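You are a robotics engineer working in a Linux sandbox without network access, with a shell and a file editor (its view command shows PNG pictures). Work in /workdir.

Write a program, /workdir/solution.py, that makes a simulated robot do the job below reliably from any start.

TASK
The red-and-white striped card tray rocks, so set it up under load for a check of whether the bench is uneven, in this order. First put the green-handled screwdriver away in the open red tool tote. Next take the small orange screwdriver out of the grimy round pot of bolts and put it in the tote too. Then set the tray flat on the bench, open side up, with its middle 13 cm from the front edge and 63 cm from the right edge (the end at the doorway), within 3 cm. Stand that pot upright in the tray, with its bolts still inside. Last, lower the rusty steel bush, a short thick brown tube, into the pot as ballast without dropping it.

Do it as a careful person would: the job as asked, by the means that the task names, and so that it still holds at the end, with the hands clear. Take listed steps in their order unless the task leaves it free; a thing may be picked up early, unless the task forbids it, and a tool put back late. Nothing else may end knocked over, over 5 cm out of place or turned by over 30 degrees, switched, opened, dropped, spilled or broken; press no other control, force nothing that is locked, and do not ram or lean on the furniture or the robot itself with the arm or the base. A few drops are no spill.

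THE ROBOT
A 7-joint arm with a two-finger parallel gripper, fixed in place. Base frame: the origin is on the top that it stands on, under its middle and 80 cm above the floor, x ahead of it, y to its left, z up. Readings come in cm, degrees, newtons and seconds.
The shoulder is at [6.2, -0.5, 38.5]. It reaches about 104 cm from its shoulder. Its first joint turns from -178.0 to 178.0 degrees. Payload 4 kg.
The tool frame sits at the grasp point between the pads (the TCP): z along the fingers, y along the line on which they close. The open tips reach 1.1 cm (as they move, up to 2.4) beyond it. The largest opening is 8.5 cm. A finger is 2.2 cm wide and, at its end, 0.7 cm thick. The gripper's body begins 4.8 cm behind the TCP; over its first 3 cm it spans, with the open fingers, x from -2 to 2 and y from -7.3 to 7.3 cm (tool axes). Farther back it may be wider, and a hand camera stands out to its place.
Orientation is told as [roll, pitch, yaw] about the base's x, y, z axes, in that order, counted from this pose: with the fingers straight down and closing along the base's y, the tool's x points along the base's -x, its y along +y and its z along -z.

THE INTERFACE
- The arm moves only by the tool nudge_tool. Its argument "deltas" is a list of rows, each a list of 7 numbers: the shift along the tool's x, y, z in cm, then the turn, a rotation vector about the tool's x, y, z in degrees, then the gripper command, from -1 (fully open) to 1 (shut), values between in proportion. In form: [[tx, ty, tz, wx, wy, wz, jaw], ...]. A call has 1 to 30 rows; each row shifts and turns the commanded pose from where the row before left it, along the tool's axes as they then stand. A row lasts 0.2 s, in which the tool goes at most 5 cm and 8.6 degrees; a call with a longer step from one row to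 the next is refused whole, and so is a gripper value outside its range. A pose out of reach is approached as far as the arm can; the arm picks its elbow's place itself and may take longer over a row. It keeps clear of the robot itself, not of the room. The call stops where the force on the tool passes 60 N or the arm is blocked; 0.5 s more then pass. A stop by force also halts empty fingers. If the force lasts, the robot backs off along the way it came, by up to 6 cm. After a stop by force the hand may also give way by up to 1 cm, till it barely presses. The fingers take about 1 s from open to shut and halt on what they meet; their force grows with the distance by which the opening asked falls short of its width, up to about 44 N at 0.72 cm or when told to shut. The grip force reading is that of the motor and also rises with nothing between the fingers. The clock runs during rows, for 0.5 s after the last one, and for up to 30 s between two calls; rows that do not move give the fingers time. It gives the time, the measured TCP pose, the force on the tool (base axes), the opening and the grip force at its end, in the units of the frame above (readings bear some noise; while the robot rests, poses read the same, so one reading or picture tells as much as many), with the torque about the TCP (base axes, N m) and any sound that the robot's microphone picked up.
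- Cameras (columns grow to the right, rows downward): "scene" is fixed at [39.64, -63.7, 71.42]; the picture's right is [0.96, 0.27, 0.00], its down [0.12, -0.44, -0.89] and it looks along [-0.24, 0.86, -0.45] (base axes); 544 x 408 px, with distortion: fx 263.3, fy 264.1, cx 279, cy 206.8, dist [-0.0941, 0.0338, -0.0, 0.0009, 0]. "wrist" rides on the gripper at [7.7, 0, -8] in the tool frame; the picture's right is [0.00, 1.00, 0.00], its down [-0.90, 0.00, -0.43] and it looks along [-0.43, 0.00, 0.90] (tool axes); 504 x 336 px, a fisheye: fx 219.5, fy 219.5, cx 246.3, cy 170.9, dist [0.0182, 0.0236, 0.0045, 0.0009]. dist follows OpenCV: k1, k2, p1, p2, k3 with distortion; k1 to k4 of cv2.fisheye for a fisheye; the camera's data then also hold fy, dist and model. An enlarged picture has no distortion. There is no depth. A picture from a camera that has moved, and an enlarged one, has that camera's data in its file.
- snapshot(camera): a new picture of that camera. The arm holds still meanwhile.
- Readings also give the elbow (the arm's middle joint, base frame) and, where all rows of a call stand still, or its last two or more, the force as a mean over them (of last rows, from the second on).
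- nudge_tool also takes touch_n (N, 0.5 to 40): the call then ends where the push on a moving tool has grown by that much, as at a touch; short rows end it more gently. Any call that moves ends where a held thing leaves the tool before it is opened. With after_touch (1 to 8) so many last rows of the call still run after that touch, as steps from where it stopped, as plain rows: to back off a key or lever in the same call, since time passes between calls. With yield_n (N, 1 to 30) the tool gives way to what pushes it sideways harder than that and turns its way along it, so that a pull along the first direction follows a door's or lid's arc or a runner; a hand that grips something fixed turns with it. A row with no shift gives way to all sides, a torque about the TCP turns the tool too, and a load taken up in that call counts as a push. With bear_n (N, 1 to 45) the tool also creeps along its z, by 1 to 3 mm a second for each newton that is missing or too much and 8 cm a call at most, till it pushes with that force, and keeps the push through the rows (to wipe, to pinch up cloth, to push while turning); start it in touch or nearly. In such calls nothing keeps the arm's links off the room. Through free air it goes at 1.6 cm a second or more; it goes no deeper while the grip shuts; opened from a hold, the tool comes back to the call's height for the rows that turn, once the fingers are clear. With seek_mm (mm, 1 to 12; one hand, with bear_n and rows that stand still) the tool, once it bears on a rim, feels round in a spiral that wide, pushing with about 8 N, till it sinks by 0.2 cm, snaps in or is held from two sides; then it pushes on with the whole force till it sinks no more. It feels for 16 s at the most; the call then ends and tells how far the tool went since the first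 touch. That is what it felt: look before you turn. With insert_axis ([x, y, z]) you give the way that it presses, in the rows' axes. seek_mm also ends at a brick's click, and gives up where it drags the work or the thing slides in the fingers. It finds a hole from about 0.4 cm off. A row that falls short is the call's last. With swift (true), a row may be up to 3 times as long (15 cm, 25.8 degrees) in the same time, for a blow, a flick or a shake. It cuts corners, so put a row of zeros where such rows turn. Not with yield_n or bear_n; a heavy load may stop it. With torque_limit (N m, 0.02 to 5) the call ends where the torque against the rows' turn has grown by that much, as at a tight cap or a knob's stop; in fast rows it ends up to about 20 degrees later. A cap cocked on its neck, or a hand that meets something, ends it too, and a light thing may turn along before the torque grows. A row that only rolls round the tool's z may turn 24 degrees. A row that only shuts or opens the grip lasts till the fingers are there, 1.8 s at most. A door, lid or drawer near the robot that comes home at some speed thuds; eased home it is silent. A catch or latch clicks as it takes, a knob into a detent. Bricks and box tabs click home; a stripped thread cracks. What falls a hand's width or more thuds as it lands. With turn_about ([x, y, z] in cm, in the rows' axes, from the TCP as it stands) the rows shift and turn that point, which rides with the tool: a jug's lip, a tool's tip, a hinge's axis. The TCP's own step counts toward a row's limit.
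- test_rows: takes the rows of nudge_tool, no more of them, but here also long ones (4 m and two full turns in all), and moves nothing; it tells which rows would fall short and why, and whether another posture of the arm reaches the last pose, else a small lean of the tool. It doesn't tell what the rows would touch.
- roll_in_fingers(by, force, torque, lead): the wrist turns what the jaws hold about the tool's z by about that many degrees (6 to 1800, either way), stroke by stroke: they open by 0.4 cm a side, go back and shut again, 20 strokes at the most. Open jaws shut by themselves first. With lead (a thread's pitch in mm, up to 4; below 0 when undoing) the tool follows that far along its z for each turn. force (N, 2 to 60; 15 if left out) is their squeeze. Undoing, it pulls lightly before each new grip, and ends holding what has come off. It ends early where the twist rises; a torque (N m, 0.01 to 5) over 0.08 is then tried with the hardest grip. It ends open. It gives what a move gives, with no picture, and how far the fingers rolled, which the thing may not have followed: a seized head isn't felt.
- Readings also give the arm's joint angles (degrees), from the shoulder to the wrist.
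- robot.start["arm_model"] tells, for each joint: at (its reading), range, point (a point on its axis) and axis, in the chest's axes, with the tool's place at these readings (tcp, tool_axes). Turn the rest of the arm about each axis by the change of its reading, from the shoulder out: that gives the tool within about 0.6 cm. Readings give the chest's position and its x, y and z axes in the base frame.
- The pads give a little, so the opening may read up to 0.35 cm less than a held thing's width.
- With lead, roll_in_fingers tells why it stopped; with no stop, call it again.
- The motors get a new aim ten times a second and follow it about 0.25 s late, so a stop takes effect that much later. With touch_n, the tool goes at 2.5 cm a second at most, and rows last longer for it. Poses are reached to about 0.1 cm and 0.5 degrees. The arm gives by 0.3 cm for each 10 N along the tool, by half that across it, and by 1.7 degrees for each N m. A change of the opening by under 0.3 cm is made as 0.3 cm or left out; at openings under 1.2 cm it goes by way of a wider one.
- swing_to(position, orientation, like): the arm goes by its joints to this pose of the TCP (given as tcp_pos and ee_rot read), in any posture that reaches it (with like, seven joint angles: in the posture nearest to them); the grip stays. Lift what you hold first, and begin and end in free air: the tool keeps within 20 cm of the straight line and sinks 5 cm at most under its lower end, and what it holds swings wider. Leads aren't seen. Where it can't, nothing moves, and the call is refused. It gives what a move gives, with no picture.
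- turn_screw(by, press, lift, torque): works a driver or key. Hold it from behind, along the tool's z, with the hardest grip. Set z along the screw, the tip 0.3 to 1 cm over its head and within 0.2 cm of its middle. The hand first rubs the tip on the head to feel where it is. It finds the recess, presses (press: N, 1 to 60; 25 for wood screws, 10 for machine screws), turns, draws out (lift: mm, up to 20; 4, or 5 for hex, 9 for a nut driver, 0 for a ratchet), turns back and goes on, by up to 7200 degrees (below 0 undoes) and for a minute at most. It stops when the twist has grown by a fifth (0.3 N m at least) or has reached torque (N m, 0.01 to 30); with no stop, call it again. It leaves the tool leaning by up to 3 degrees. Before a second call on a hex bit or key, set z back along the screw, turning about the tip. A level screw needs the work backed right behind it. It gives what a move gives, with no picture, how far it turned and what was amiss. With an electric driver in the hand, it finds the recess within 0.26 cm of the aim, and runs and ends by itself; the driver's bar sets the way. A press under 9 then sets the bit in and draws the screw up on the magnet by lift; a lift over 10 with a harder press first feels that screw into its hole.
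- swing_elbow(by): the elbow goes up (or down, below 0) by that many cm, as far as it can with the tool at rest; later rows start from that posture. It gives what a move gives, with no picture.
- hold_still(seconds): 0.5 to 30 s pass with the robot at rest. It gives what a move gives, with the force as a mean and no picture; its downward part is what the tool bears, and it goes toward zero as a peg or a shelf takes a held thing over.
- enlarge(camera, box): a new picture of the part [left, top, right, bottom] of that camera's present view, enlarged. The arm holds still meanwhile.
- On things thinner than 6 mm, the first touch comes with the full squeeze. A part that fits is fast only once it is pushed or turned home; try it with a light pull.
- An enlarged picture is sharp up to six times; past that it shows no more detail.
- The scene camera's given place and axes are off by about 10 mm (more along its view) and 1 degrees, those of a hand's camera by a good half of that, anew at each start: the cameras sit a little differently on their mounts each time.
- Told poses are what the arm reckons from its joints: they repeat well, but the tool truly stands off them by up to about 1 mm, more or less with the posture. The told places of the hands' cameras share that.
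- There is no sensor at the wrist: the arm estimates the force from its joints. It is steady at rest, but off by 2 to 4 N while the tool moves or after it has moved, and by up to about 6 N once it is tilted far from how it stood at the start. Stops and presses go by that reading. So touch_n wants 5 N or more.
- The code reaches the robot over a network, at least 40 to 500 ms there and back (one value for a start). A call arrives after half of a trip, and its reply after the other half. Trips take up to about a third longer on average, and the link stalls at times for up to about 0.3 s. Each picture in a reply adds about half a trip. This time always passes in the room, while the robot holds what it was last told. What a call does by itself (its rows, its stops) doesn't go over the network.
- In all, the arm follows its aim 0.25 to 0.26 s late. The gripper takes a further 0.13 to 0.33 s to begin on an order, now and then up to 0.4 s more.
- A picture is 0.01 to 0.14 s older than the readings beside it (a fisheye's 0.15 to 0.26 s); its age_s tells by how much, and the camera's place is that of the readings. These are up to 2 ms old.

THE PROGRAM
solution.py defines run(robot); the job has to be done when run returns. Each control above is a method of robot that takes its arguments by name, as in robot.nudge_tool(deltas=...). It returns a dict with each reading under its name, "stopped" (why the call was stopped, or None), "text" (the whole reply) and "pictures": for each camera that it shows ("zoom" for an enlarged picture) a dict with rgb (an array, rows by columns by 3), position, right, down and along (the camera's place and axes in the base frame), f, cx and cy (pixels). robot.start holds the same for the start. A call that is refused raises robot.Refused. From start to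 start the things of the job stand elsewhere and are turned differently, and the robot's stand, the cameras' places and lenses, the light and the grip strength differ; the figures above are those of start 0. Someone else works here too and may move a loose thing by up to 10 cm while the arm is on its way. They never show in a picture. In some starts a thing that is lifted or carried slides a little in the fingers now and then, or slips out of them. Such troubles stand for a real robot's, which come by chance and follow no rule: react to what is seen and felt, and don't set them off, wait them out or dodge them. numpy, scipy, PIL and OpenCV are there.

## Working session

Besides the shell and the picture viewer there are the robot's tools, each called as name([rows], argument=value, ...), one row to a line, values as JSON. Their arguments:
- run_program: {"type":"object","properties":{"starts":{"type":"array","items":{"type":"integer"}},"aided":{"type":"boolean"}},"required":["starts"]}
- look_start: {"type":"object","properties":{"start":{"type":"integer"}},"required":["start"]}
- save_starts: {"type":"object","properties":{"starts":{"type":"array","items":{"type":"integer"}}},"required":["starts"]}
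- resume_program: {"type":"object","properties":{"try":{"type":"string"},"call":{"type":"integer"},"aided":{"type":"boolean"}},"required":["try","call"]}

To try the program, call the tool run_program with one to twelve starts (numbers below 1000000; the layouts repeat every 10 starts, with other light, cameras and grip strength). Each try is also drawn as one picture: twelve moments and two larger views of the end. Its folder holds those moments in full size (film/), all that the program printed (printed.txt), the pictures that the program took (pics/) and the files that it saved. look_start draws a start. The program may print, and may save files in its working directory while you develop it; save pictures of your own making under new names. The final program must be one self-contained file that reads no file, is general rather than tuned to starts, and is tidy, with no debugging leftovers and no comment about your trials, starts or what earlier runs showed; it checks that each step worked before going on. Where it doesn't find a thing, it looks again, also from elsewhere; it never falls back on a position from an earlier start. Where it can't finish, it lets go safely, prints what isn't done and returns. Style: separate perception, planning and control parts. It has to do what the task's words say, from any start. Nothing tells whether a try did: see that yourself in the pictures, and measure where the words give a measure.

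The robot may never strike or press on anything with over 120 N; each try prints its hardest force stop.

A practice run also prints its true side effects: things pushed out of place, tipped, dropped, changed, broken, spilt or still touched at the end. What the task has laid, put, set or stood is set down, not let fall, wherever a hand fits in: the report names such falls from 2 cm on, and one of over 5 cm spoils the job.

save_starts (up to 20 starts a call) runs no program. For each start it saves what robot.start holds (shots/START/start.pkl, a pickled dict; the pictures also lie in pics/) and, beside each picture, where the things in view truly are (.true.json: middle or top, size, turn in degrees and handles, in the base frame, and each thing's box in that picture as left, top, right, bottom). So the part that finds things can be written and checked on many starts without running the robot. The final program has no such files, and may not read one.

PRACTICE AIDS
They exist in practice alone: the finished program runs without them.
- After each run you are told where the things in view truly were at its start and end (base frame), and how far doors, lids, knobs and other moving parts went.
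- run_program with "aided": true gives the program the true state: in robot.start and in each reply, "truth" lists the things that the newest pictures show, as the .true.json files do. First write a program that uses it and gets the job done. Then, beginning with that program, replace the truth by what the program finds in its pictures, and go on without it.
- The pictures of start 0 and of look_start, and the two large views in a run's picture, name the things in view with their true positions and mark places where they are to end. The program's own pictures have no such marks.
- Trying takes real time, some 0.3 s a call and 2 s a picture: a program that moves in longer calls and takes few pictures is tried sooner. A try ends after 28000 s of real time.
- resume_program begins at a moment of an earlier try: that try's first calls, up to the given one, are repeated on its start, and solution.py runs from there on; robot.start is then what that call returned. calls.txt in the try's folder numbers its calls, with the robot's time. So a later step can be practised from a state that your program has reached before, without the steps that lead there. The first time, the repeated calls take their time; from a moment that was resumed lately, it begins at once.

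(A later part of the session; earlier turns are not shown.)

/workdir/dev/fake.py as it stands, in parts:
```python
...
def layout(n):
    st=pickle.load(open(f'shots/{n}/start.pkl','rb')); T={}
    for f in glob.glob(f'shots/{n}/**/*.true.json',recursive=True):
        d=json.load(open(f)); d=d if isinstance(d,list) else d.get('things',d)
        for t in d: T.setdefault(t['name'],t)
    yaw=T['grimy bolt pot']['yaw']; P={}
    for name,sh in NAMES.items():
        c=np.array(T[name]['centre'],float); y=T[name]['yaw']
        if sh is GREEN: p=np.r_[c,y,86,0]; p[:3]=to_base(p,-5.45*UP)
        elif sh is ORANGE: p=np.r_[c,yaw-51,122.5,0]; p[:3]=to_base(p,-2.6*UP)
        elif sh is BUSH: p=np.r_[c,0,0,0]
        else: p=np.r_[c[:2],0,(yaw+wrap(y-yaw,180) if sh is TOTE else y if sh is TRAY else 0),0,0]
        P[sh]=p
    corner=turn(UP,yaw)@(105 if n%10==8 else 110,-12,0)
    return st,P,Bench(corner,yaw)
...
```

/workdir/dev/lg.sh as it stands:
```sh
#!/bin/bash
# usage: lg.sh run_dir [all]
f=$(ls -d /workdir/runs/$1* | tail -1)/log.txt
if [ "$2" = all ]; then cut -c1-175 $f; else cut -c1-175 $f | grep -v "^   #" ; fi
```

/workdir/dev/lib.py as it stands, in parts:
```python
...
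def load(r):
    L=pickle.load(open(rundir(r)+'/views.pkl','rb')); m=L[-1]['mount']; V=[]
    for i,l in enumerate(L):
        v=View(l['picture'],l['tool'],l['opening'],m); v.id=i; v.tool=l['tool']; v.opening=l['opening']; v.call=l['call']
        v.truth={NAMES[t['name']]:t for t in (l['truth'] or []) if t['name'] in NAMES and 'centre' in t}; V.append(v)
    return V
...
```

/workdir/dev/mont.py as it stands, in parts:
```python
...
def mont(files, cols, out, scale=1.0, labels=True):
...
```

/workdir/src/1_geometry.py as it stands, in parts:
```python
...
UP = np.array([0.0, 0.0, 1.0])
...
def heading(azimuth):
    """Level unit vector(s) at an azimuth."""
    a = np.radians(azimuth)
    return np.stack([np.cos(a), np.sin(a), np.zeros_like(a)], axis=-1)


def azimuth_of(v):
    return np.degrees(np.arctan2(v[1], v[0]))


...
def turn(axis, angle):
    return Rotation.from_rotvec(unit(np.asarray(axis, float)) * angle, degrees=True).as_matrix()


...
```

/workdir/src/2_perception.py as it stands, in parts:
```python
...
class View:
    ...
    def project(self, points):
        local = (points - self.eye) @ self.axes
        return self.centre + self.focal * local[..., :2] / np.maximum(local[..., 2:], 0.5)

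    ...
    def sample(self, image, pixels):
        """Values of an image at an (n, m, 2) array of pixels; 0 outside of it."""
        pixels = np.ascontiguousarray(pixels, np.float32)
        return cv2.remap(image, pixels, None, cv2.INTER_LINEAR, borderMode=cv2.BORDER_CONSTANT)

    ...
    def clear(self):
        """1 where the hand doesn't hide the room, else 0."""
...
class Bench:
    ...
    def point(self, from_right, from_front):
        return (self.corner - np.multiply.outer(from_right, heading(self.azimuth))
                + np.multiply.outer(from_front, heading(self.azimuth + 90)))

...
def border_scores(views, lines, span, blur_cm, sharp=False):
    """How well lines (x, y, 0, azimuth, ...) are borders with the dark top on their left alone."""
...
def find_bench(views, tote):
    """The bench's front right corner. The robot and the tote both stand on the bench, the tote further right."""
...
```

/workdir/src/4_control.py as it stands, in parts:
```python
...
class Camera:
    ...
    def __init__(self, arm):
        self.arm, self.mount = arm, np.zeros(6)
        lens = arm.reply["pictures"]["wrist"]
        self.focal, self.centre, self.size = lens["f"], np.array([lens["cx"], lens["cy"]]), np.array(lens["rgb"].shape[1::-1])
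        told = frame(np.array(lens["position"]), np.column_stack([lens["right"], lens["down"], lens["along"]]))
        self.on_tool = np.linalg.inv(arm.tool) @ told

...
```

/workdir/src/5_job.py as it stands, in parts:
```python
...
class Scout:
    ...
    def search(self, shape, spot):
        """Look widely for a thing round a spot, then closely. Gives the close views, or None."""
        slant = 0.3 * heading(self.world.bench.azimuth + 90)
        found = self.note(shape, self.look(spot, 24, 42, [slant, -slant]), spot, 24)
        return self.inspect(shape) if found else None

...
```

run_program(starts=[6,7,8,9,11,13], aided=true)

```text
start 6: the program ran to its end; ended at 520 s after 280 calls; force stops 0; side effects: none; picture: runs/011_start6/film.png
truly, at the start (base frame, cm): green screwdriver middle [42.1, 5.5, 2.5], turned 90.0 degrees; open red tool tote middle [88.0, 1.0, 9.0], turned 0.0 degrees; small orange screwdriver middle [59.1, -5.0, 3.1], turned 15.0 degrees; striped card tray middle [42.1, -4.5, 1.1], turned 90.0 degrees; bench front strip top [47.0, 1.0, 0.0], turned 0.0 degrees; grimy bolt pot middle [59.0, -5.0, 3.3], turned 0.0 degrees; striped card tray top [42.1, -4.5, 0.2], turned 90.0 degrees; rusty steel bush middle [62.1, 7.9, 3.3], turned 150.0 degrees
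truly, at the end (base frame, cm): green screwdriver middle [86.1, 1.1, 1.5], turned 60.0 degrees; open red tool tote middle [88.0, 1.0, 9.0], turned 0.0 degrees; striped card tray middle [46.7, 1.3, 1.0], turned 90.0 degrees; bench front strip top [47.0, 1.0, 0.0], turned 0.0 degrees; grimy bolt pot middle [47.0, 1.5, 3.7], turned -1.0 degrees; striped card tray top [46.7, 1.3, 0.2], turned 90.0 degrees; rusty steel bush middle [48.9, 0.9, 4.9], turned 120.0 degrees; dark bolt middle [47.1, 3.2, 1.5], turned -4.0 degrees; dark bolt middle [45.6, 1.6, 1.5], turned 3.0 degrees; dark bolt middle [45.8, -0.3, 1.5], turned -1.0 degrees; thread tape spool middle [64.0, 19.5, 1.3], turned 10.0 degrees; floral cloth middle [32.2, 31.8, 0.4], its own corners [[11.6, 13.4, 0.1], [53.0, 14.9, 0.1], [53.0, 49.3, 0.1], [10.6, 47.7, 0.1]], 84% lying open; black knurled idle screw middle [68.0, 25.7, 11.2], turned -102.0 degrees; black-lidded gas reducer middle [66.7, 33.3, 5.8], turned -102.0 degrees; teal solenoid coil middle [75.2, 19.5, 2.5], turned -35.0 degrees
The job is done.

start 7: the program ran to its end; ended at 274 s after 134 calls; force stops 0; side effects: none; picture: runs/011_start7/film.png
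truly, at the start (base frame, cm): green screwdriver middle [16.2, 23.8, 2.5], turned 135.0 degrees; open red tool tote middle [61.5, 62.9, 9.0], turned 45.0 degrees; small orange screwdriver middle [45.4, 38.2, 3.1], turned 60.0 degrees; striped card tray middle [23.3, 16.8, 1.1], turned 135.0 degrees; bench front strip top [32.5, 33.9, 0.0], turned 45.0 degrees; grimy bolt pot middle [45.3, 38.2, 3.3], turned 45.0 degrees; striped card tray top [23.3, 16.8, 0.2], turned 135.0 degrees; rusty steel bush middle [32.0, 34.9, 3.3], turned 87.0 degrees
truly, at the end (base frame, cm): green screwdriver middle [16.2, 23.8, 2.5], turned 135.0 degrees; open red tool tote middle [61.5, 62.9, 9.0], turned 45.0 degrees; small orange screwdriver middle [45.4, 38.2, 3.1], turned 60.0 degrees; striped card tray middle [23.3, 16.8, 1.1], turned 135.0 degrees; bench front strip top [32.5, 33.9, 0.0], turned 45.0 degrees; grimy bolt pot middle [45.3, 38.2, 3.3], turned 45.0 degrees; striped card tray top [23.3, 16.8, 0.2], turned 135.0 degrees; rusty steel bush middle [32.0, 34.9, 3.3], turned 87.0 degrees; dark bolt middle [45.8, 36.1, 1.2], turned 45.0 degrees; dark bolt middle [44.2, 37.1, 1.2], turned 49.0 degrees; dark bolt middle [44.1, 39.4, 1.2], turned 42.0 degrees
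Setback: the bench's edges can't be made out
Setback: the bench's edges can't be made out
Setback: the bench's edges can't be made out
Setback: the bench's edges can't be made out
Setback: the bench's edges can't be made out
Setback: the bench's edges can't be made out
Not done: green screwdriver in the tote; orange screwdriver in the tote; tray at its place; pot upright in the tray; bush in the pot

start 8: the program ran to its end; ended at 587 s after 301 calls; force stops 0; side effects: none; picture: runs/011_start8/film.png
truly, at the start (base frame, cm): green screwdriver middle [30.5, 8.9, 2.5], turned 90.0 degrees; open red tool tote middle [83.0, 1.0, 9.0], turned 0.0 degrees; small orange screwdriver middle [54.1, -5.0, 3.1], turned 15.0 degrees; striped card tray middle [30.5, -1.1, 1.1], turned 90.0 degrees; bench front strip top [42.0, 1.0, 0.0], turned 0.0 degrees; grimy bolt pot middle [54.0, -5.0, 3.3], turned 0.0 degrees; striped card tray top [30.5, -1.1, 0.2], turned 90.0 degrees; rusty steel bush middle [48.5, 3.7, 3.3], turned 3.0 degrees
truly, at the end (base frame, cm): green screwdriver middle [81.1, 0.8, 1.5], turned 61.0 degrees; open red tool tote middle [83.0, 1.0, 9.0], turned 0.0 degrees; small orange screwdriver middle [75.9, 1.7, 0.9], turned 11.0 degrees; striped card tray middle [42.4, 1.4, 1.0], turned 89.0 degrees; bench front strip top [42.0, 1.0, 0.0], turned 0.0 degrees; grimy bolt pot middle [42.6, 1.6, 3.7], turned 0.0 degrees; striped card tray top [42.4, 1.4, 0.2], turned 89.0 degrees; rusty steel bush middle [44.7, 1.2, 4.9], turned 34.0 degrees; dark bolt middle [42.7, 3.4, 1.5], turned -3.0 degrees; dark bolt middle [41.1, 1.7, 1.5], turned 4.0 degrees; dark bolt middle [41.6, -0.2, 1.5], turned 0.0 degrees; thread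 tape spool middle [59.0, 19.5, 1.3], turned 10.0 degrees; floral cloth middle [27.2, 31.8, 0.4], its own corners [[6.6, 13.4, 0.1], [48.0, 14.9, 0.1], [48.0, 49.3, 0.1], [5.6, 47.7, 0.1]], 84% lying open; black knurled idle screw middle [63.0, 25.7, 11.2], turned -102.0 degrees; black-lidded gas reducer middle [61.7, 33.3, 5.8], turned -102.0 degrees; teal solenoid coil middle [70.2, 19.5, 2.5], turned -35.0 degrees
The job is done.

start 9: the program ran to its end; ended at 475 s after 260 calls; force stops 0; side effects: none; picture: runs/011_start9/film.png
truly, at the start (base frame, cm): green screwdriver middle [40.6, 5.9, 2.5], turned 90.0 degrees; open red tool tote middle [94.7, -0.3, 9.0], turned 173.0 degrees; small orange screwdriver middle [59.1, -5.0, 3.1], turned 15.0 degrees; striped card tray middle [40.6, -4.1, 1.1], turned 90.0 degrees; bench front strip top [47.0, 1.0, 0.0], turned 0.0 degrees; grimy bolt pot middle [59.0, -5.0, 3.3], turned 0.0 degrees; striped card tray top [40.6, -4.1, 0.2], turned 90.0 degrees; rusty steel bush middle [56.1, 8.6, 3.3], turned -52.0 degrees
truly, at the end (base frame, cm): green screwdriver middle [92.5, 0.2, 1.5], turned 56.0 degrees; open red tool tote middle [94.7, -0.3, 9.0], turned 173.0 degrees; striped card tray middle [47.2, 1.1, 1.0], turned 90.0 degrees; bench front strip top [47.0, 1.0, 0.0], turned 0.0 degrees; grimy bolt pot middle [47.4, 1.1, 3.7], turned 1.0 degrees; striped card tray top [47.2, 1.1, 0.2], turned 90.0 degrees; rusty steel bush middle [49.0, 0.3, 4.6], turned -48.0 degrees; dark bolt middle [47.6, 2.9, 1.5], turned -2.0 degrees; dark bolt middle [45.8, 1.0, 1.5], turned 5.0 degrees; dark bolt middle [46.2, -0.8, 1.5], turned 1.0 degrees; thread tape spool middle [64.0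, 19.5, 1.3], turned 10.0 degrees; floral cloth middle [32.2, 31.8, 0.4], its own corners [[11.6, 13.4, 0.1], [53.0, 14.9, 0.1], [53.0, 49.3, 0.1], [10.6, 47.7, 0.1]], 84% lying open; black knurled idle screw middle [68.0, 25.7, 11.2], turned -102.0 degrees; black-lidded gas reducer middle [66.7, 33.3, 5.8], turned -102.0 degrees; teal solenoid coil middle [75.2, 19.5, 2.5], turned -35.0 degrees
The job is done.

start 11: the program ran to its end; ended at 465 s after 268 calls; force stops 0; side effects: none; picture: runs/011_start11/film.png
truly, at the start (base frame, cm): green screwdriver middle [42.4, 9.4, 2.5], turned 90.0 degrees; open red tool tote middle [88.0, 1.0, 9.0], turned 0.0 degrees; small orange screwdriver middle [59.1, -5.0, 3.1], turned 15.0 degrees; striped card tray middle [42.4, -0.6, 1.1], turned 90.0 degrees; bench front strip top [47.0, 1.0, 0.0], turned 0.0 degrees; grimy bolt pot middle [59.0, -5.0, 3.3], turned 0.0 degrees; striped card tray top [42.4, -0.6, 0.2], turned 90.0 degrees; rusty steel bush middle [61.0, 5.5, 3.3], turned 165.0 degrees; black knurled idle screw middle [68.0, 25.7, 11.2], turned -102.0 degrees; black-lidded gas reducer middle [66.7, 33.3, 5.8], turned -102.0 degrees; thread tape spool middle [64.0, 19.5, 1.3], turned 10.0 degrees
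truly, at the end (base frame, cm): green screwdriver middle [86.2, 1.1, 1.5], turned 61.0 degrees; open red tool tote middle [88.0, 1.0, 9.0], turned 0.0 degrees; small orange screwdriver middle [78.2, 1.4, 0.9], turned 14.0 degrees; striped card tray middle [42.4, -0.6, 1.1], turned 90.0 degrees; bench front strip top [47.0, 1.0, 0.0], turned 0.0 degrees; grimy bolt pot middle [59.0, -5.0, 3.3], turned 0.0 degrees; striped card tray top [42.4, -0.6, 0.2], turned 90.0 degrees; rusty steel bush middle [61.0, 5.5, 3.3], turned 165.0 degrees; dark bolt middle [59.1, -3.3, 1.2], turned -3.0 degrees; dark bolt middle [57.5, -5.0, 1.2], turned 4.0 degrees; dark bolt middle [57.9, -6.8, 1.2], turned 0.0 degrees; thread tape spool middle [64.0, 19.5, 1.3], turned 10.0 degrees; black knurled idle screw middle [68.0, 25.7, 11.2], turned -102.0 degrees; teal solenoid coil middle [75.2, 19.5, 2.5], turned -35.0 degrees; black-lidded gas reducer middle [66.7, 33.3, 5.8], turned -102.0 degrees; knurled coil nut middle [81.0, 25.5, 1.2], turned 0.0 degrees
Setback: the bench's edges can't be made out
Setback: there is no room to move the steel bush
Setback: there is no room to move the steel bush
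Setback: there is no room to move the steel bush
Setback: there is no room to move the steel bush
Setback: there is no room to move the steel bush
Setback: there is no room to move the steel bush
Not done: tray at its place; pot upright in the tray; bush in the pot

start 13: the program ran to its end; ended at 601 s after 331 calls; force stops 0; side effects: none; picture: runs/011_start13/film.png
truly, at the start (base frame, cm): green screwdriver middle [29.9, 5.8, 2.5], turned 90.0 degrees; open red tool tote middle [88.0, 1.0, 9.0], turned 0.0 degrees; small orange screwdriver middle [59.1, -5.0, 3.1], turned 15.0 degrees; striped card tray middle [29.9, -4.2, 1.1], turned 90.0 degrees; bench front strip top [47.0, 1.0, 0.0], turned 0.0 degrees; grimy bolt pot middle [59.0, -5.0, 3.3], turned 0.0 degrees; striped card tray top [29.9, -4.2, 0.2], turned 90.0 degrees; rusty steel bush middle [43.6, -3.7, 3.3], turned 136.0 degrees
truly, at the end (base frame, cm): green screwdriver middle [85.9, 1.3, 1.5], turned 62.0 degrees; open red tool tote middle [88.0, 1.0, 9.0], turned 0.0 degrees; striped card tray middle [47.3, 1.1, 1.0], turned 90.0 degrees; bench front strip top [47.0, 1.0, 0.0], turned 0.0 degrees; grimy bolt pot middle [47.6, 1.2, 3.7], turned 1.0 degrees; striped card tray top [47.3, 1.1, 0.2], turned 90.0 degrees; rusty steel bush middle [49.2, 0.2, 4.5], turned 144.0 degrees; dark bolt middle [47.7, 3.0, 1.5], turned -2.0 degrees; dark bolt middle [46.1, 1.2, 1.5], turned 4.0 degrees; dark bolt middle [46.1, -0.7, 1.5], turned 1.0 degrees; thread tape spool middle [64.0, 19.5, 1.3], turned 10.0 degrees; floral cloth middle [32.2, 31.8, 0.4], its own corners [[11.6, 13.4, 0.1], [53.0, 14.9, 0.1], [53.0, 49.3, 0.1], [10.6, 47.7, 0.1]], 84% lying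 open; black knurled idle screw middle [68.0, 25.7, 11.2], turned -102.0 degrees; black-lidded gas reducer middle [66.7, 33.3, 5.8], turned -102.0 degrees; teal solenoid coil middle [75.2, 19.5, 2.5], turned -35.0 degrees
Setback: the steel bush isn't where it was
The job is done.
```

```bash
cd /workdir; dev/lg.sh 011_start7 | head -12; dev/lg.sh 011_start11 | grep -vE "in_hand|^CARRY" | cut -c1-190 | head -70; python3 dev/lib.py 011_start7 4 0 1 2 3 4 5 6 7
```

```text
SURVEY ()
SWING_OUT (76.54)
SWING_OUT (47.67)
 find_tote tool tote v[1, 2, 3, 4, 5, 6] [61.4  62.85  0.   45.02  0.    0.  ] e0.92 c0.78 s1.00 ERR [-0.1  -0.05  0.  ] tyaw 45.0 ttilt 0/0 1.2s
!! SETBACK in survey: the bench's edges can't be made out
RECOVER ()
SURVEY ()
SWING_OUT (31.89)
 find_tote tool tote v[7, 8, 9, 10, 11, 12] [61.4  62.77  0.   44.99  0.    0.  ] e0.90 c0.78 s1.00 ERR [-0.1  -0.13  0.  ] tyaw 45.0 ttilt 0/0 1.3s
!! SETBACK in survey: the bench's edges can't be made out
RECOVER ()
SURVEY ()
SURVEY ()
SWING_OUT (20.72)
 find_tote tool tote v[0, 1, 2, 3, 4, 5] [88.03  1.19  0.    0.19  0.    0.  ] e0.89 c0.72 s1.00 ERR [0.03 0.19 0.  ] tyaw 0.0 ttilt 0/0 1.2s
!! SETBACK in survey: the bench's edges can't be made out
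RECOVER ()
SURVEY ()
SWING_OUT (-9.88)
 find_tote tool tote v[6, 7, 8, 9, 10, 11] [88.01  1.15  0.    0.    0.    0.  ] e0.90 c0.75 s1.00 ERR [0.01 0.15 0.  ] tyaw 0.0 ttilt 0/0 1.2s
 find_tray card tray v[7, 8, 9] [ 41.5   -0.46   0.   -90.03   0.     0.  ] e0.78 c0.68 s1.00 ERR [-0.9   0.14 -0.05] tyaw 90.0 ttilt 0/0 1.3s
 find_pot pot of bolts v[7, 8, 9] [59.1  -4.92 -0.01  0.    0.    0.  ] e0.83 c0.93 s1.00 ERR [ 0.1   0.08 -0.01] tyaw 0.0 ttilt 0/0 1.7s
 find_standing_bush steel bush v[7, 8, 9] [61.07  5.59  3.39  0.    0.    0.  ] e0.90 c0.88 s1.00 ERR [0.07 0.09 0.09] tyaw 165.0 ttilt 0/0 1.5s
 find_screwdriver green screwdriver v[7, 8, 9] [42.47  4.28  1.96 91.24 92.13  0.  ] e0.83 c1.00 s1.00 ERR [-0.05  0.32 -0.74] tyaw 90.0 ttilt 4/92 0.8s
 find_screwdriver orange screwdriver v[7, 8, 9] [ 57.7   -3.02   4.58 -48.49 126.64   0.  ] e0.52 c0.86 s1.00 ERR [-0.01  0.42 -0.07] tyaw 15.0 ttilt 58/127 0.5s
LOCATE (green screwdriver)
 find_screwdriver green screwdriver v[12, 13] [42.5   4.33  2.16 90.36 85.43  0.  ] e0.85 c1.00 s1.00 ERR [0.07 0.36 0.09] tyaw 90.0 ttilt 4/85 0.6s
PUT_AWAY (green screwdriver)
 tote_path (green screwdriver) -> (0.38, 0.79, (F([83.11 -7.39 27.52] z[ 0.43 -0.1  -0.9 ]), F([83.11 -7.39 17.52] z[ 0.43 -0.1  -0.9 ]), F([81.51 -6.25 14.7 ] z[ 0.41  0.03 -
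TAKE_HOLD (green screwdriver, Grasp([42.51  3.61  3.12] z[-0.   0.6 -0.8] x[ 0.01 -0.8  -0.6 ] c0.0))
 find_again green screwdriver v[14] [42.5   4.39  2.16 90.36 85.43  0.  ] e0.62 c1.00 s1.00 ERR [0.07 0.42 0.09] tyaw 90.0 ttilt 4/85 0.1s
 glance (green screwdriver) -> 0.06 0.2s
      truth in hand [-4.28  0.07  3.85] at [42.5, 9.4, 3.7] tilt 4
 find_again tool tote v[15] [88.13  0.97  0.    0.19  0.    0.  ] e0.91 c0.65 s0.57 ERR [ 0.13 -0.03  0.  ] tyaw 0.0 ttilt 0/0 0.3s
 glance (tool tote) -> 0.22 0.3s
 lower (F([83.55 -3.03  2.79] z[ 0.48  0.86 -0.14])) -> -0.41 0.0s
LET_GO ()
      truth green screwdriver: [86.0, 1.3, 1.8] -> [86.2, 1.1, 1.5] yaw 61.0 tilt 30
 find_screwdriver green screwdriver v[16, 17] [ 83.68  -3.25   2.05  58.31 102.01   0.  ] e0.56 c0.95 s1.00 ERR [ 0.28  0.19 -0.58] tyaw 61.0 ttilt 30/102 0.6s
LOCATE (orange screwdriver)
 find_screwdriver orange screwdriver v[18, 19] [ 57.78  -3.21   4.58 -50.98 122.91   0.  ] e0.63 c0.93 s1.00 ERR [0.05 0.09 0.07] tyaw 15.0 ttilt 58/123 0.5s
 find_tray card tray v[18, 19] [42.56 -0.54  0.   90.08  0.    0.  ] e0.92 c0.90 s0.71 ERR [ 0.16  0.06 -0.05] tyaw 90.0 ttilt 0/0 0.6s
PUT_AWAY (orange screwdriver)
 tote_path (orange screwdriver) -> (0.07, 1.01, (F([77.11  9.54 27.51] z[ 0.48  0.12 -0.87]), F([77.11  9.54 17.51] z[ 0.48  0.12 -0.87]), F([75.46  8.23 14.62] z[ 0.41 -0.03 
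TAKE_HOLD (orange screwdriver, Grasp([57.79 -3.23  5.83] z[-0.01  0.01 -1.  ] x[-0.63  0.78  0.02] c0.0))
 find_again orange screwdriver v[20] [ 57.8   -3.26   4.58 -50.98 122.91   0.  ] e0.58 c0.76 s1.00 ERR [0.07 0.04 0.07] tyaw 15.0 ttilt 58/123 0.1s
 glance (orange screwdriver) -> 0.05 0.1s
      truth in hand [-2.22 -0.06  2.64] at [59.1, -5.0, 4.3] tilt 59
 find_again tool tote v[21] [88.13  1.13  0.    0.5   0.    0.  ] e0.87 c0.79 s0.67 ERR [ 0.13  0.13 -0.  ] tyaw 0.0 ttilt 0/0 0.3s
 glance (tool tote) -> 0.16 0.3s
 lower (F([77.55  3.91  2.05] z[ 0.25 -0.95 -0.21])) -> -0.28 0.0s
LET_GO ()
      truth small orange screwdriver: [78.3, 1.4, 1.3] -> [78.2, 1.4, 0.9] yaw 14.0 tilt 88
 find_screwdriver orange screwdriver v[22, 23] [ 77.56   4.54   1.2  -68.31 115.46   0.  ] e0.50 c0.90 s1.00 ERR [ 0.23  0.96 -0.81] tyaw 14.0 ttilt 88/115 0.5s
LOCATE (card tray)
 find_tray card tray v[24, 25] [42.55 -0.54  0.   90.01  0.    0.  ] e0.80 c0.76 s1.00 ERR [ 0.15  0.06 -0.05] tyaw 90.0 ttilt 0/0 0.8s
 find_pot pot of bolts v[24, 25] [59.04 -4.91  0.1   0.    0.    0.  ] e0.83 c0.62 s0.40 ERR [0.04 0.09 0.1 ] tyaw 0.0 ttilt 0/0 0.2s
LOCATE (pot of bolts)
 find_pot pot of bolts v[26, 27] [59.07 -4.93  0.13  0.    0.    0.  ] e0.82 c0.97 s1.00 ERR [0.07 0.07 0.13] tyaw 0.0 ttilt 0/0 0.6s
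 find_standing_bush steel bush v[26, 27] [61.07  5.54  3.44  0.    0.    0.  ] e0.84 c0.34 s0.60 ERR [0.07 0.04 0.14] tyaw 165.0 ttilt 0/0 0.1s
 find_lying_bush steel bush v[26, 27] [60.94  7.45  2.21 43.16 89.12  0.  ] e0.35 c0.75 s0.54 ERR [-0.06  1.95 -1.09] tyaw 165.0 ttilt 0/89 0.9s
 find_bush_in_pot steel bush v[26, 27] None 1.9s
LOCATE (steel bush)
 find_standing_bush steel bush v[28, 29] [61.08  5.56  3.43  0.    0.    0.  ] e0.90 c0.83 s1.00 ERR [0.08 0.06 0.13] tyaw 165.0 ttilt 0/0 0.3s
SET_TRAY ()
 tray_goal ([74.74  1.17  0.  ]) -> ([74.74  1.17  0.   90.02  0.    0.  ], (steel bush, pot of bolts)) 0.1s
PARK (steel bush, [74.74  1.17  0.   90.02  0.    0.  ])
 parking_spots (steel bush) -> ([92.74 -0.22  0.  ], [94.74  3.78  0.  ], [91.74 -3.22  0.  ], [95.74  0.78  0.  ], [95.74 -2.22  0.  ]) 0.0s
!! SETBACK in transfer: there is no room to move the steel bush
RECOVER ()
LOCATE (card tray)
 find_tray card tray v[30, 31] [42.55 -0.54  0.   89.95  0.    0.  ] e0.79 c0.76 s1.00 ERR [ 0.15  0.06 -0.05] tyaw 90.0 ttilt 0/0 0.8s
 find_pot pot of bolts v[30, 31] [59.05 -4.9   0.1   0.    0.    0.  ] e0.84 c1.00 s0.62 ERR [0.05 0.1  0.1 ] tyaw 0.0 ttilt 0/0 0.3s
LOCATE (pot of bolts)
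 find_pot pot of bolts v[32, 33] [59.07 -4.9   0.12  0.    0.    0.  ] e0.82 c0.98 s1.00 ERR [0.07 0.1  0.12] tyaw 0.0 ttilt 0/0 0.6s
 find_standing_bush steel bush v[32, 33] [61.07  5.56  3.44  0.    0.    0.  ] e0.83 c0.44 s0.60 ERR [0.07 0.06 0.14] tyaw 165.0 ttilt 0/0 0.2s
 find_lying_bush steel bush v[32, 33] [60.68  8.23  1.12 36.45 76.23  0.  ] e0.28 c0.89 s0.51 ERR [-0.32  2.73 -2.17] tyaw 165.0 ttilt 0/76 0.8s
 find_bush_in_pot steel bush v[32, 33] None 1.9s
LOCATE (steel bush)
 find_standing_bush steel bush v[34, 35] [61.07  5.58  3.44  0.    0.    0.  ] e0.89 c0.82 s1.00 ERR [0.07 0.08 0.14] tyaw 165.0 ttilt 0/0 0.3s
SET_TRAY ()
 tray_goal ([74.74  1.17  0.  ]) -> ([74.74  1.17  0.   90.02  0.    0.  ], (steel bush, pot of bolts)) 0.1s
```

View /workdir/view/a.png

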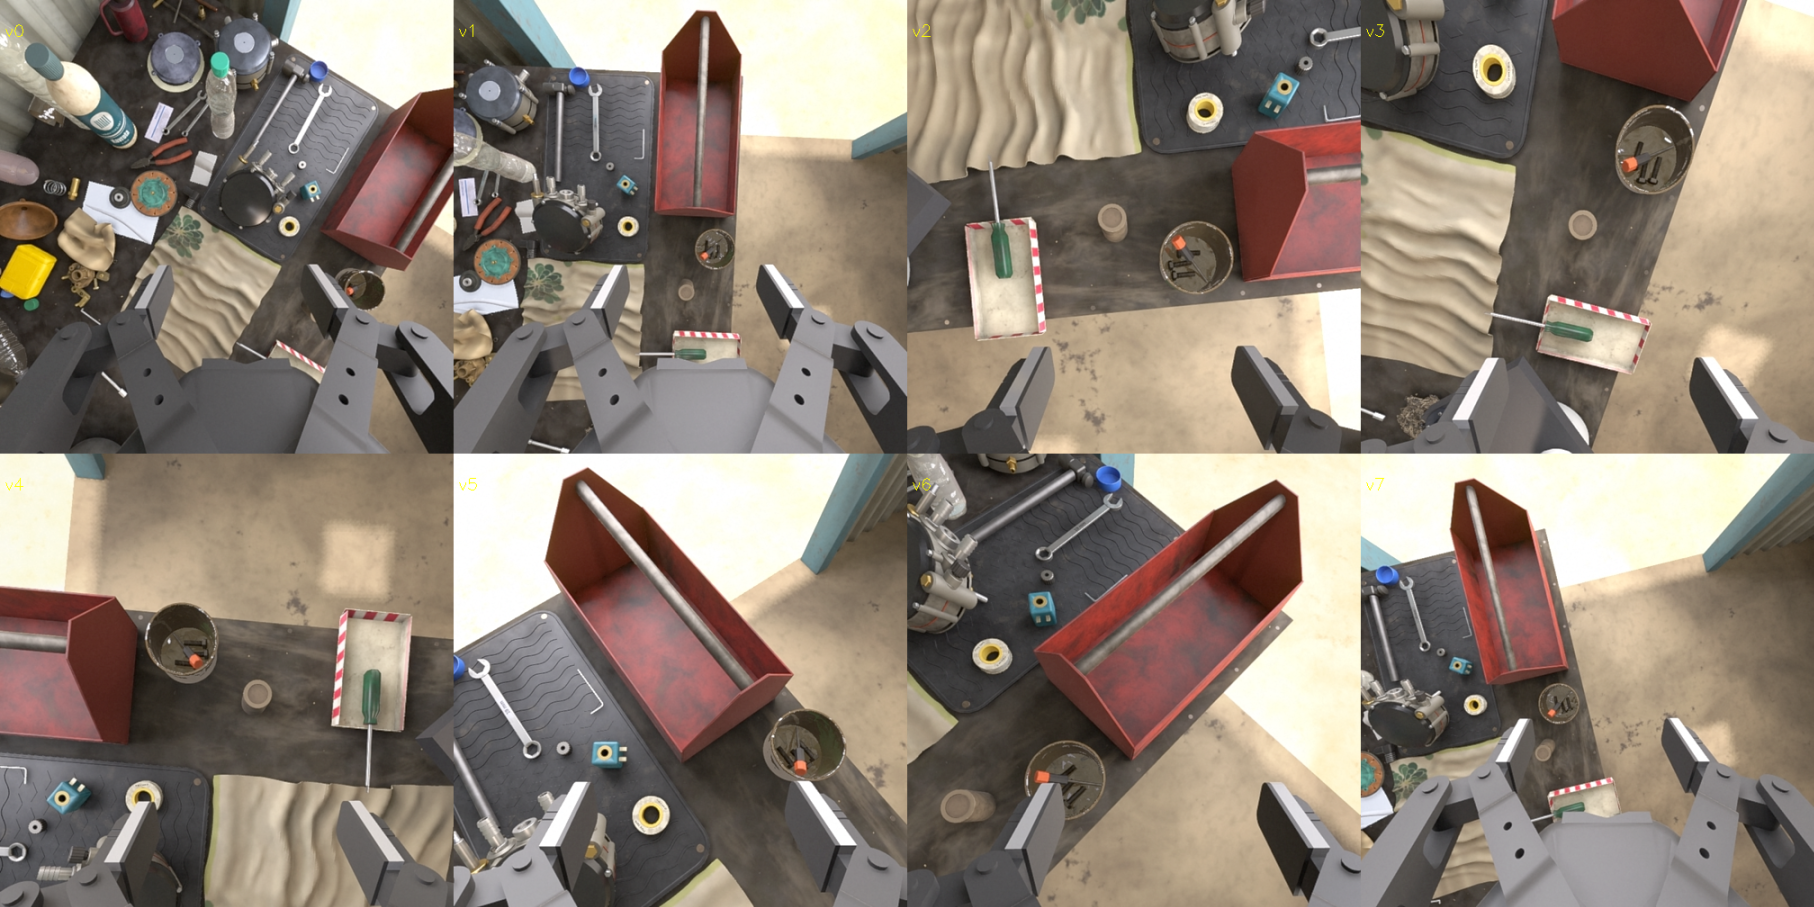

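```bash
cd /workdir; cat > dev/b4.py <<'E'
exec(open('/workdir/dev/lib.py').read().split("if __name__")[0])
import re
def surveys():
    for d in sorted(glob.glob('runs/*')):
        if not os.path.exists(d+'/views.pkl') or not os.path.exists(d+'/log.txt'): continue
        ls=[l for l in open(d+'/log.txt') if l.startswith(' find_tote') and re.search(r'v\[(\d+, ){5,}',l)]
        if not ls: continue
        V=load(d)
        for l in ls[:2]:
            ids=eval(re.search(r'v(\[.*?\])',l).group(1)); pose=np.array(re.search(r'\] \[(.*?)\]',l).group(1).split(),float)
            vs=[V[i] for i in ids]
            n=int(d.split('start')[1]); yaw=45 if azimuth_of(pose)>22 else 0
            yield d,vs,pose,turn(UP,yaw)@(105 if n%10==8 else 110,-12,0),yaw
if __name__=='__main__':
    for d,vs,tote,corner,yaw in surveys():
        t=time.time(); b,s=find_bench(vs,tote); t=time.time()-t
        f=border_scores(vs,np.array([np.r_[0.6*tote[:3]-12*heading(yaw+90)-(0.6*tote[:3]@heading(yaw+90))*heading(yaw+90),yaw,0,0]]),np.linspace(-40,50,61),0.25)[0]
        r=border_scores(vs,np.array([np.r_[corner,yaw+90,0,0]]),np.linspace(0.5,55,50),0.25)[0]
        g=[np.median(v.sample(v.rgb[...,1].astype(np.float32),v.project(Bench(corner,yaw).point(np.array([[1.0]*8]),np.linspace(24,45,8)[None])))) for v in vs]
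        print(d[5:],b.corner-corner,f'{b.azimuth-yaw:.2f} s{s:.2f} true f{f:.2f} r{r:.2f} {t:.1f}s',np.round(g))
E
python3 dev/b4.py;  python3 dev/lib.py 011_start11 3 6 7 8 9 10 11
```

```text
007_start1 [0.02 0.14 0.  ] 0.02 s0.42 true f0.65 r0.42 1.4s [69.  0.  0.  0. 81. 68.]
008_start1 [0.03 0.14 0.  ] 0.02 s0.39 true f0.64 r0.39 1.5s [70.  0.  0.  0. 89. 65.]
009_start0 [-0.2  -0.15  0.  ] -0.06 s0.37 true f0.51 r0.35 1.6s [56.  0.  0.  0. 72. 55.]
009_start2 [-0.08  0.05  0.  ] 0.03 s0.42 true f0.56 r0.40 1.4s [67.  0.  0.  0. 82. 58.]
009_start3 [0.18 0.07 0.  ] -0.04 s0.25 true f0.46 r0.18 1.4s [ 96.   0.   0.   0. 114. 100.]
009_start4 [-0.23 -0.25  0.  ] 0.00 s0.36 true f0.64 r0.32 1.5s [70.  0.  0.  0. 87. 65.]
010_start10 [0.12 0.11 0.  ] 0.01 s0.40 true f0.50 r0.37 1.5s [74.  0.  0.  0. 86. 68.]
010_start17 [-0.01  0.    0.  ] 0.02 s0.33 true f0.53 r0.33 1.4s [78.  0.  0.  0. 96. 72.]
010_start18 [ 0.04 -0.05  0.  ] -0.01 s0.43 true f0.59 r0.43 1.5s [67.  0.  0.  0. 80. 67.]
010_start22 [-0.11  0.12  0.  ] 0.08 s0.46 true f0.45 r0.45 1.4s [69.  0.  0.  0. 80. 57.]
011_start11 [0.13 0.17 0.  ] 0.01 s0.14 true f0.43 r0.10 1.4s [114.   0.   0.   0. 127. 100.]
011_start11 [27.74  0.17  0.  ] 0.00 s0.21 true f0.54 r0.11 1.5s [ 89.   0.   0.   0. 120.  96.]
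011_start13 [-0.12  0.05  0.  ] -0.01 s0.35 true f0.49 r0.35 1.4s [82.  0.  0.  0. 78. 76.]
011_start6 [-0.03  0.15  0.  ] 0.06 s0.25 true f0.51 r0.23 1.3s [ 80.   0.   0.   0. 110.  83.]
011_start7 [-0.2  -0.03  0.  ] 0.12 s0.20 true f0.41 r0.16 1.3s [ 92.   0.   0.   0. 109.  74.]
011_start7 [-0.22 -0.07  0.  ] 0.11 s0.18 true f0.47 r0.15 1.6s [ 84.   0.   0.   0. 108.  82.]
011_start8 [-0.02 -0.06  0.  ] 0.01 s0.39 true f0.57 r0.38 1.4s [62.  0.  0.  0. 93. 69.]
011_start9 [-0.15  0.08  0.  ] -0.01 s0.49 true f0.54 r0.48 1.5s [75.  0.  0.  0. 82. 71.]
```

View /workdir/view/a.png

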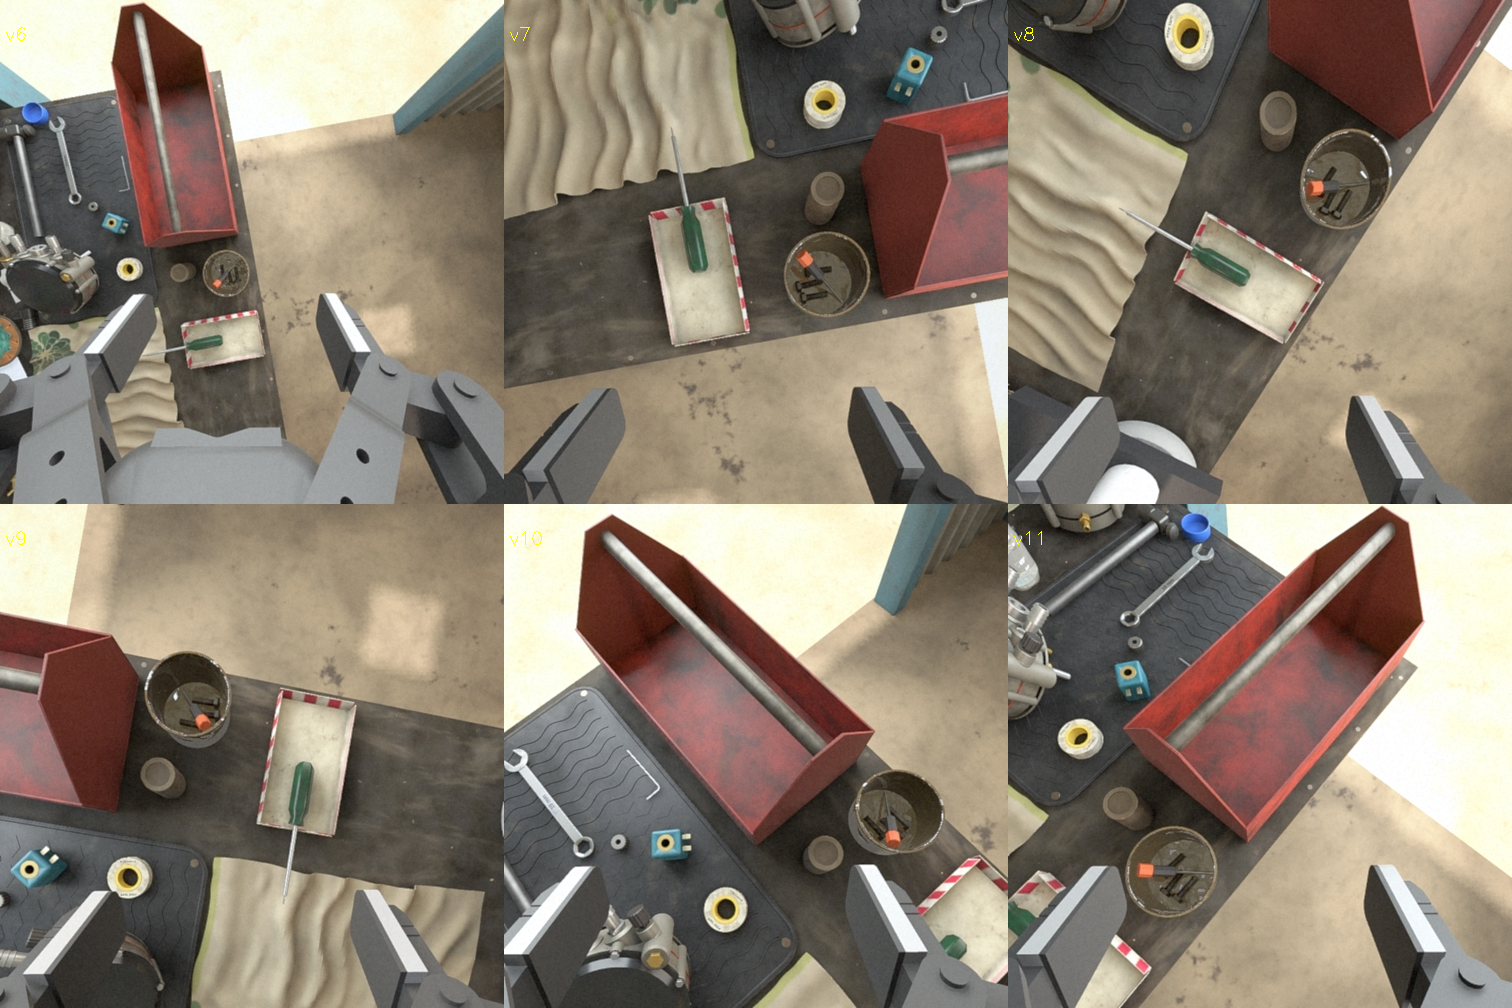

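save_starts(starts=[101,111,121,131,141,151,161,171,181,191,201,211,221,231,241,251,261,271,281,291])

```text
shots/101: start.pkl, pics/000_scene.true.json, pics/000_wrist.true.json
shots/111: start.pkl, pics/000_scene.true.json, pics/000_wrist.true.json
shots/121: start.pkl, pics/000_scene.true.json, pics/000_wrist.true.json
shots/131: start.pkl, pics/000_scene.true.json, pics/000_wrist.true.json
shots/141: start.pkl, pics/000_scene.true.json, pics/000_wrist.true.json
shots/151: start.pkl, pics/000_scene.true.json, pics/000_wrist.true.json
shots/161: start.pkl, pics/000_scene.true.json, pics/000_wrist.true.json
shots/171: start.pkl, pics/000_scene.true.json, pics/000_wrist.true.json
shots/181: start.pkl, pics/000_scene.true.json, pics/000_wrist.true.json
shots/191: start.pkl, pics/000_scene.true.json, pics/000_wrist.true.json
shots/201: start.pkl, pics/000_scene.true.json, pics/000_wrist.true.json
shots/211: start.pkl, pics/000_scene.true.json, pics/000_wrist.true.json
shots/221: start.pkl, pics/000_scene.true.json, pics/000_wrist.true.json
shots/231: start.pkl, pics/000_scene.true.json, pics/000_wrist.true.json
shots/241: start.pkl, pics/000_scene.true.json, pics/000_wrist.true.json
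shots/251: start.pkl, pics/000_scene.true.json, pics/000_wrist.true.json
shots/261: start.pkl, pics/000_scene.true.json, pics/000_wrist.true.json
shots/271: start.pkl, pics/000_scene.true.json, pics/000_wrist.true.json
shots/281: start.pkl, pics/000_scene.true.json, pics/000_wrist.true.json
shots/291: start.pkl, pics/000_scene.true.json, pics/000_wrist.true.json
```

```bash
cd /workdir; ls shots | tr '\n' ' '; cat > dev/b5.py <<'E'
exec(open('/workdir/dev/b4.py').read().split("if __name__")[0])
seen=set()
for d,vs,tote,corner,yaw in surveys():
    if d in seen: continue
    seen.add(d); B=Bench(corner,yaw); V=load(d)
    fr,ff=np.meshgrid(np.linspace(45,85,41),np.linspace(2,22,21)); pts=B.point(fr,ff)
    def med(v):
        px=v.project(pts); m=v.sample(v.clear(),px)>0.9
        return np.median(v.sample(v.rgb.astype(np.float32),px)[m],axis=0) if m.sum()>60 else None
    s=np.array([med(v) for v in vs[1:4]]); a=np.array([m for m in map(med,V[7:]) if m is not None])
    m=s.mean(0); print(d[5:].ljust(12),'strip g',s[:,1],f'r/g {m[0]/m[1]:.2f} b/g {m[2]/m[1]:.2f}','close g',np.percentile(a[:,1],[10,50,90]))
E
python3 dev/b5.py
```

```text
0 1 10 101 11 111 12 121 13 131 14 141 15 151 16 161 17 171 18 181 19 191 2 201 211 221 231 241 251 261 271 281 291 3 4 5 6 7 8 9 Traceback (most recent call last):
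  File "/workdir/dev/b5.py", line 1, in <module>
    exec(open('/workdir/dev/b4.py').read().split("if __name__")[0])
    ~~~~^^^^^^^^^^^^^^^^^^^^^^^^^^^^^^^^^^^^^^^^^^^^^^^^^^^^^^^^^^^
  File "<string>", line 1
    exec(open('/workdir/dev/lib.py').read().split("
                                                  ^
SyntaxError: unterminated string literal (detected at line 1)
```

```bash
cd /workdir; python3 - <<'E'
s=open('dev/b4.py').read(); i=s.index("import re"); j=s.index("if __name__=='__main__':")
L=open('dev/lib.py').read(); k=L.index("if __name__")
open('dev/lib.py','w').write(L[:k]+s[i:j]+L[k:])
open('dev/b4.py','w').write(s[:i]+s[j:])
b=open('dev/b5.py').read().replace('b4.py','lib.py'); open('dev/b5.py','w').write(b)
E
python3 dev/b5.py; cat > dev/b6.py <<'E'
exec(open('/workdir/dev/lib.py').read().split("if __name__")[0])
ims=[]
for n in range(101,300,10):
    st=pickle.load(open(f'shots/{n}/start.pkl','rb')); p=st['pictures']['wrist']; rgb=p['rgb']
    ims.append(rgb[...,::-1].copy()); cv2.putText(ims[-1],str(n),(5,25),0,.8,(0,255,255),2)
    pa=np.median(rgb[305:330,225:270].reshape(-1,3),0); print(n,pa,f'{pa[0]/pa[1]:.2f} {pa[2]/pa[1]:.2f}',np.round(rgb.mean((0,1))),st['tcp_pos'])
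mont(ims,5,'view/a.png',0.72,False)
E
python3 dev/b6.py
```

```text
007_start1   strip g [47.07 47.97 48.22] r/g 1.14 b/g 0.80 close g [ 44.54  73.29 118.4 ]
008_start1   strip g [48.21 45.94 42.98] r/g 1.13 b/g 0.80 close g [37.32 46.98 56.12]
009_start0   strip g [49.93 55.66 57.75] r/g 1.08 b/g 0.82 close g [38.45 48.18 60.11]
009_start2   strip g [46.82 50.23 41.43] r/g 1.12 b/g 0.81 close g [31.61 36.6  56.88]
009_start3   strip g [58.15 53.91 54.36] r/g 1.12 b/g 0.81 close g [43.58 52.32 70.66]
009_start4   strip g [52.91 51.61 51.19] r/g 1.15 b/g 0.85 close g [37.14 46.48 62.3 ]
010_start10  strip g [53.32 53.45 52.08] r/g 1.10 b/g 0.86 close g [44.27 51.14 60.75]
010_start17  strip g [47.1  47.33 51.44] r/g 1.08 b/g 0.87 close g [37.51 52.81 65.02]
010_start18  strip g [47.18 46.56 44.79] r/g 1.09 b/g 0.85 close g [40.32 46.   57.32]
010_start22  strip g [41.88 40.22 47.34] r/g 1.13 b/g 0.85 close g [34.17 44.86 69.57]
011_start11  strip g [65.81 56.75 57.33] r/g 1.10 b/g 0.84 close g [42.34 55.   64.83]
011_start13  strip g [48.38 54.14 48.76] r/g 1.09 b/g 0.85 close g [41.29 52.83 70.13]
011_start6   strip g [52.68 62.62 53.8 ] r/g 1.15 b/g 0.85 close g [37.33 52.94 67.92]
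011_start7   strip g [65.25 66.78 56.38] r/g 1.12 b/g 0.85 close g [49.4  59.22 65.24]
011_start8   strip g [42.2  51.   48.59] r/g 1.16 b/g 0.82 close g [34.26 45.07 58.32]
011_start9   strip g [51.62 59.44 57.91] r/g 1.10 b/g 0.86 close g [49.43 58.72 82.81]
101 [255. 255. 236.] 1.00 0.93 [93. 86. 73.] [32.45, 32.13, 45.04]
111 [117. 102.  85.] 1.15 0.83 [101.  90.  76.] [42.79, -7.8, 45.94]
121 [253. 228. 181.] 1.11 0.79 [110.  93.  75.] [43.63, -8.04, 42.38]
131 [236. 227. 197.] 1.04 0.87 [104.  97.  84.] [43.6, -14.63, 42.45]
141 [137. 129. 102.] 1.06 0.79 [90. 83. 69.] [40.69, 25.54, 41.71]
151 [212. 207. 174.] 1.02 0.84 [81. 72. 58.] [41.86, 11.86, 50.11]
161 [252. 253. 231.] 1.00 0.91 [99. 94. 82.] [37.37, 4.38, 49.0]
171 [255. 252. 241.] 1.01 0.96 [107.  98.  86.] [50.32, 20.52, 43.83]
181 [52. 29. 27.] 1.79 0.93 [103.  94.  81.] [45.0, -9.49, 40.32]
191 [255. 255. 224.] 1.00 0.88 [114. 101.  83.] [45.3, -7.81, 43.8]
201 [34. 32. 28.] 1.06 0.88 [94. 90. 81.] [45.84, 3.69, 47.62]
211 [249. 232. 194.] 1.07 0.84 [102.  94.  81.] [28.29, -24.79, 47.58]
221 [247. 245. 226.] 1.01 0.92 [111. 106.  97.] [40.8, -13.15, 48.25]
231 [52. 45. 32.] 1.16 0.71 [112. 104.  92.] [48.88, -18.93, 40.29]
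241 [41. 39. 33.] 1.05 0.85 [109. 107.  99.] [51.94, 15.9, 42.43]
251 [255. 255. 223.] 1.00 0.87 [129. 117.  98.] [26.11, -27.06, 48.76]
261 [254. 254. 208.] 1.00 0.82 [110. 101.  85.] [42.4, 10.85, 43.57]
271 [31. 27. 24.] 1.15 0.89 [94. 84. 69.] [42.41, 15.89, 50.08]
281 [197. 185. 165.] 1.06 0.89 [105.  93.  79.] [48.26, -2.58, 40.3]
291 [33. 27. 24.] 1.22 0.89 [98. 87. 73.] [40.22, -22.25, 43.03]
```

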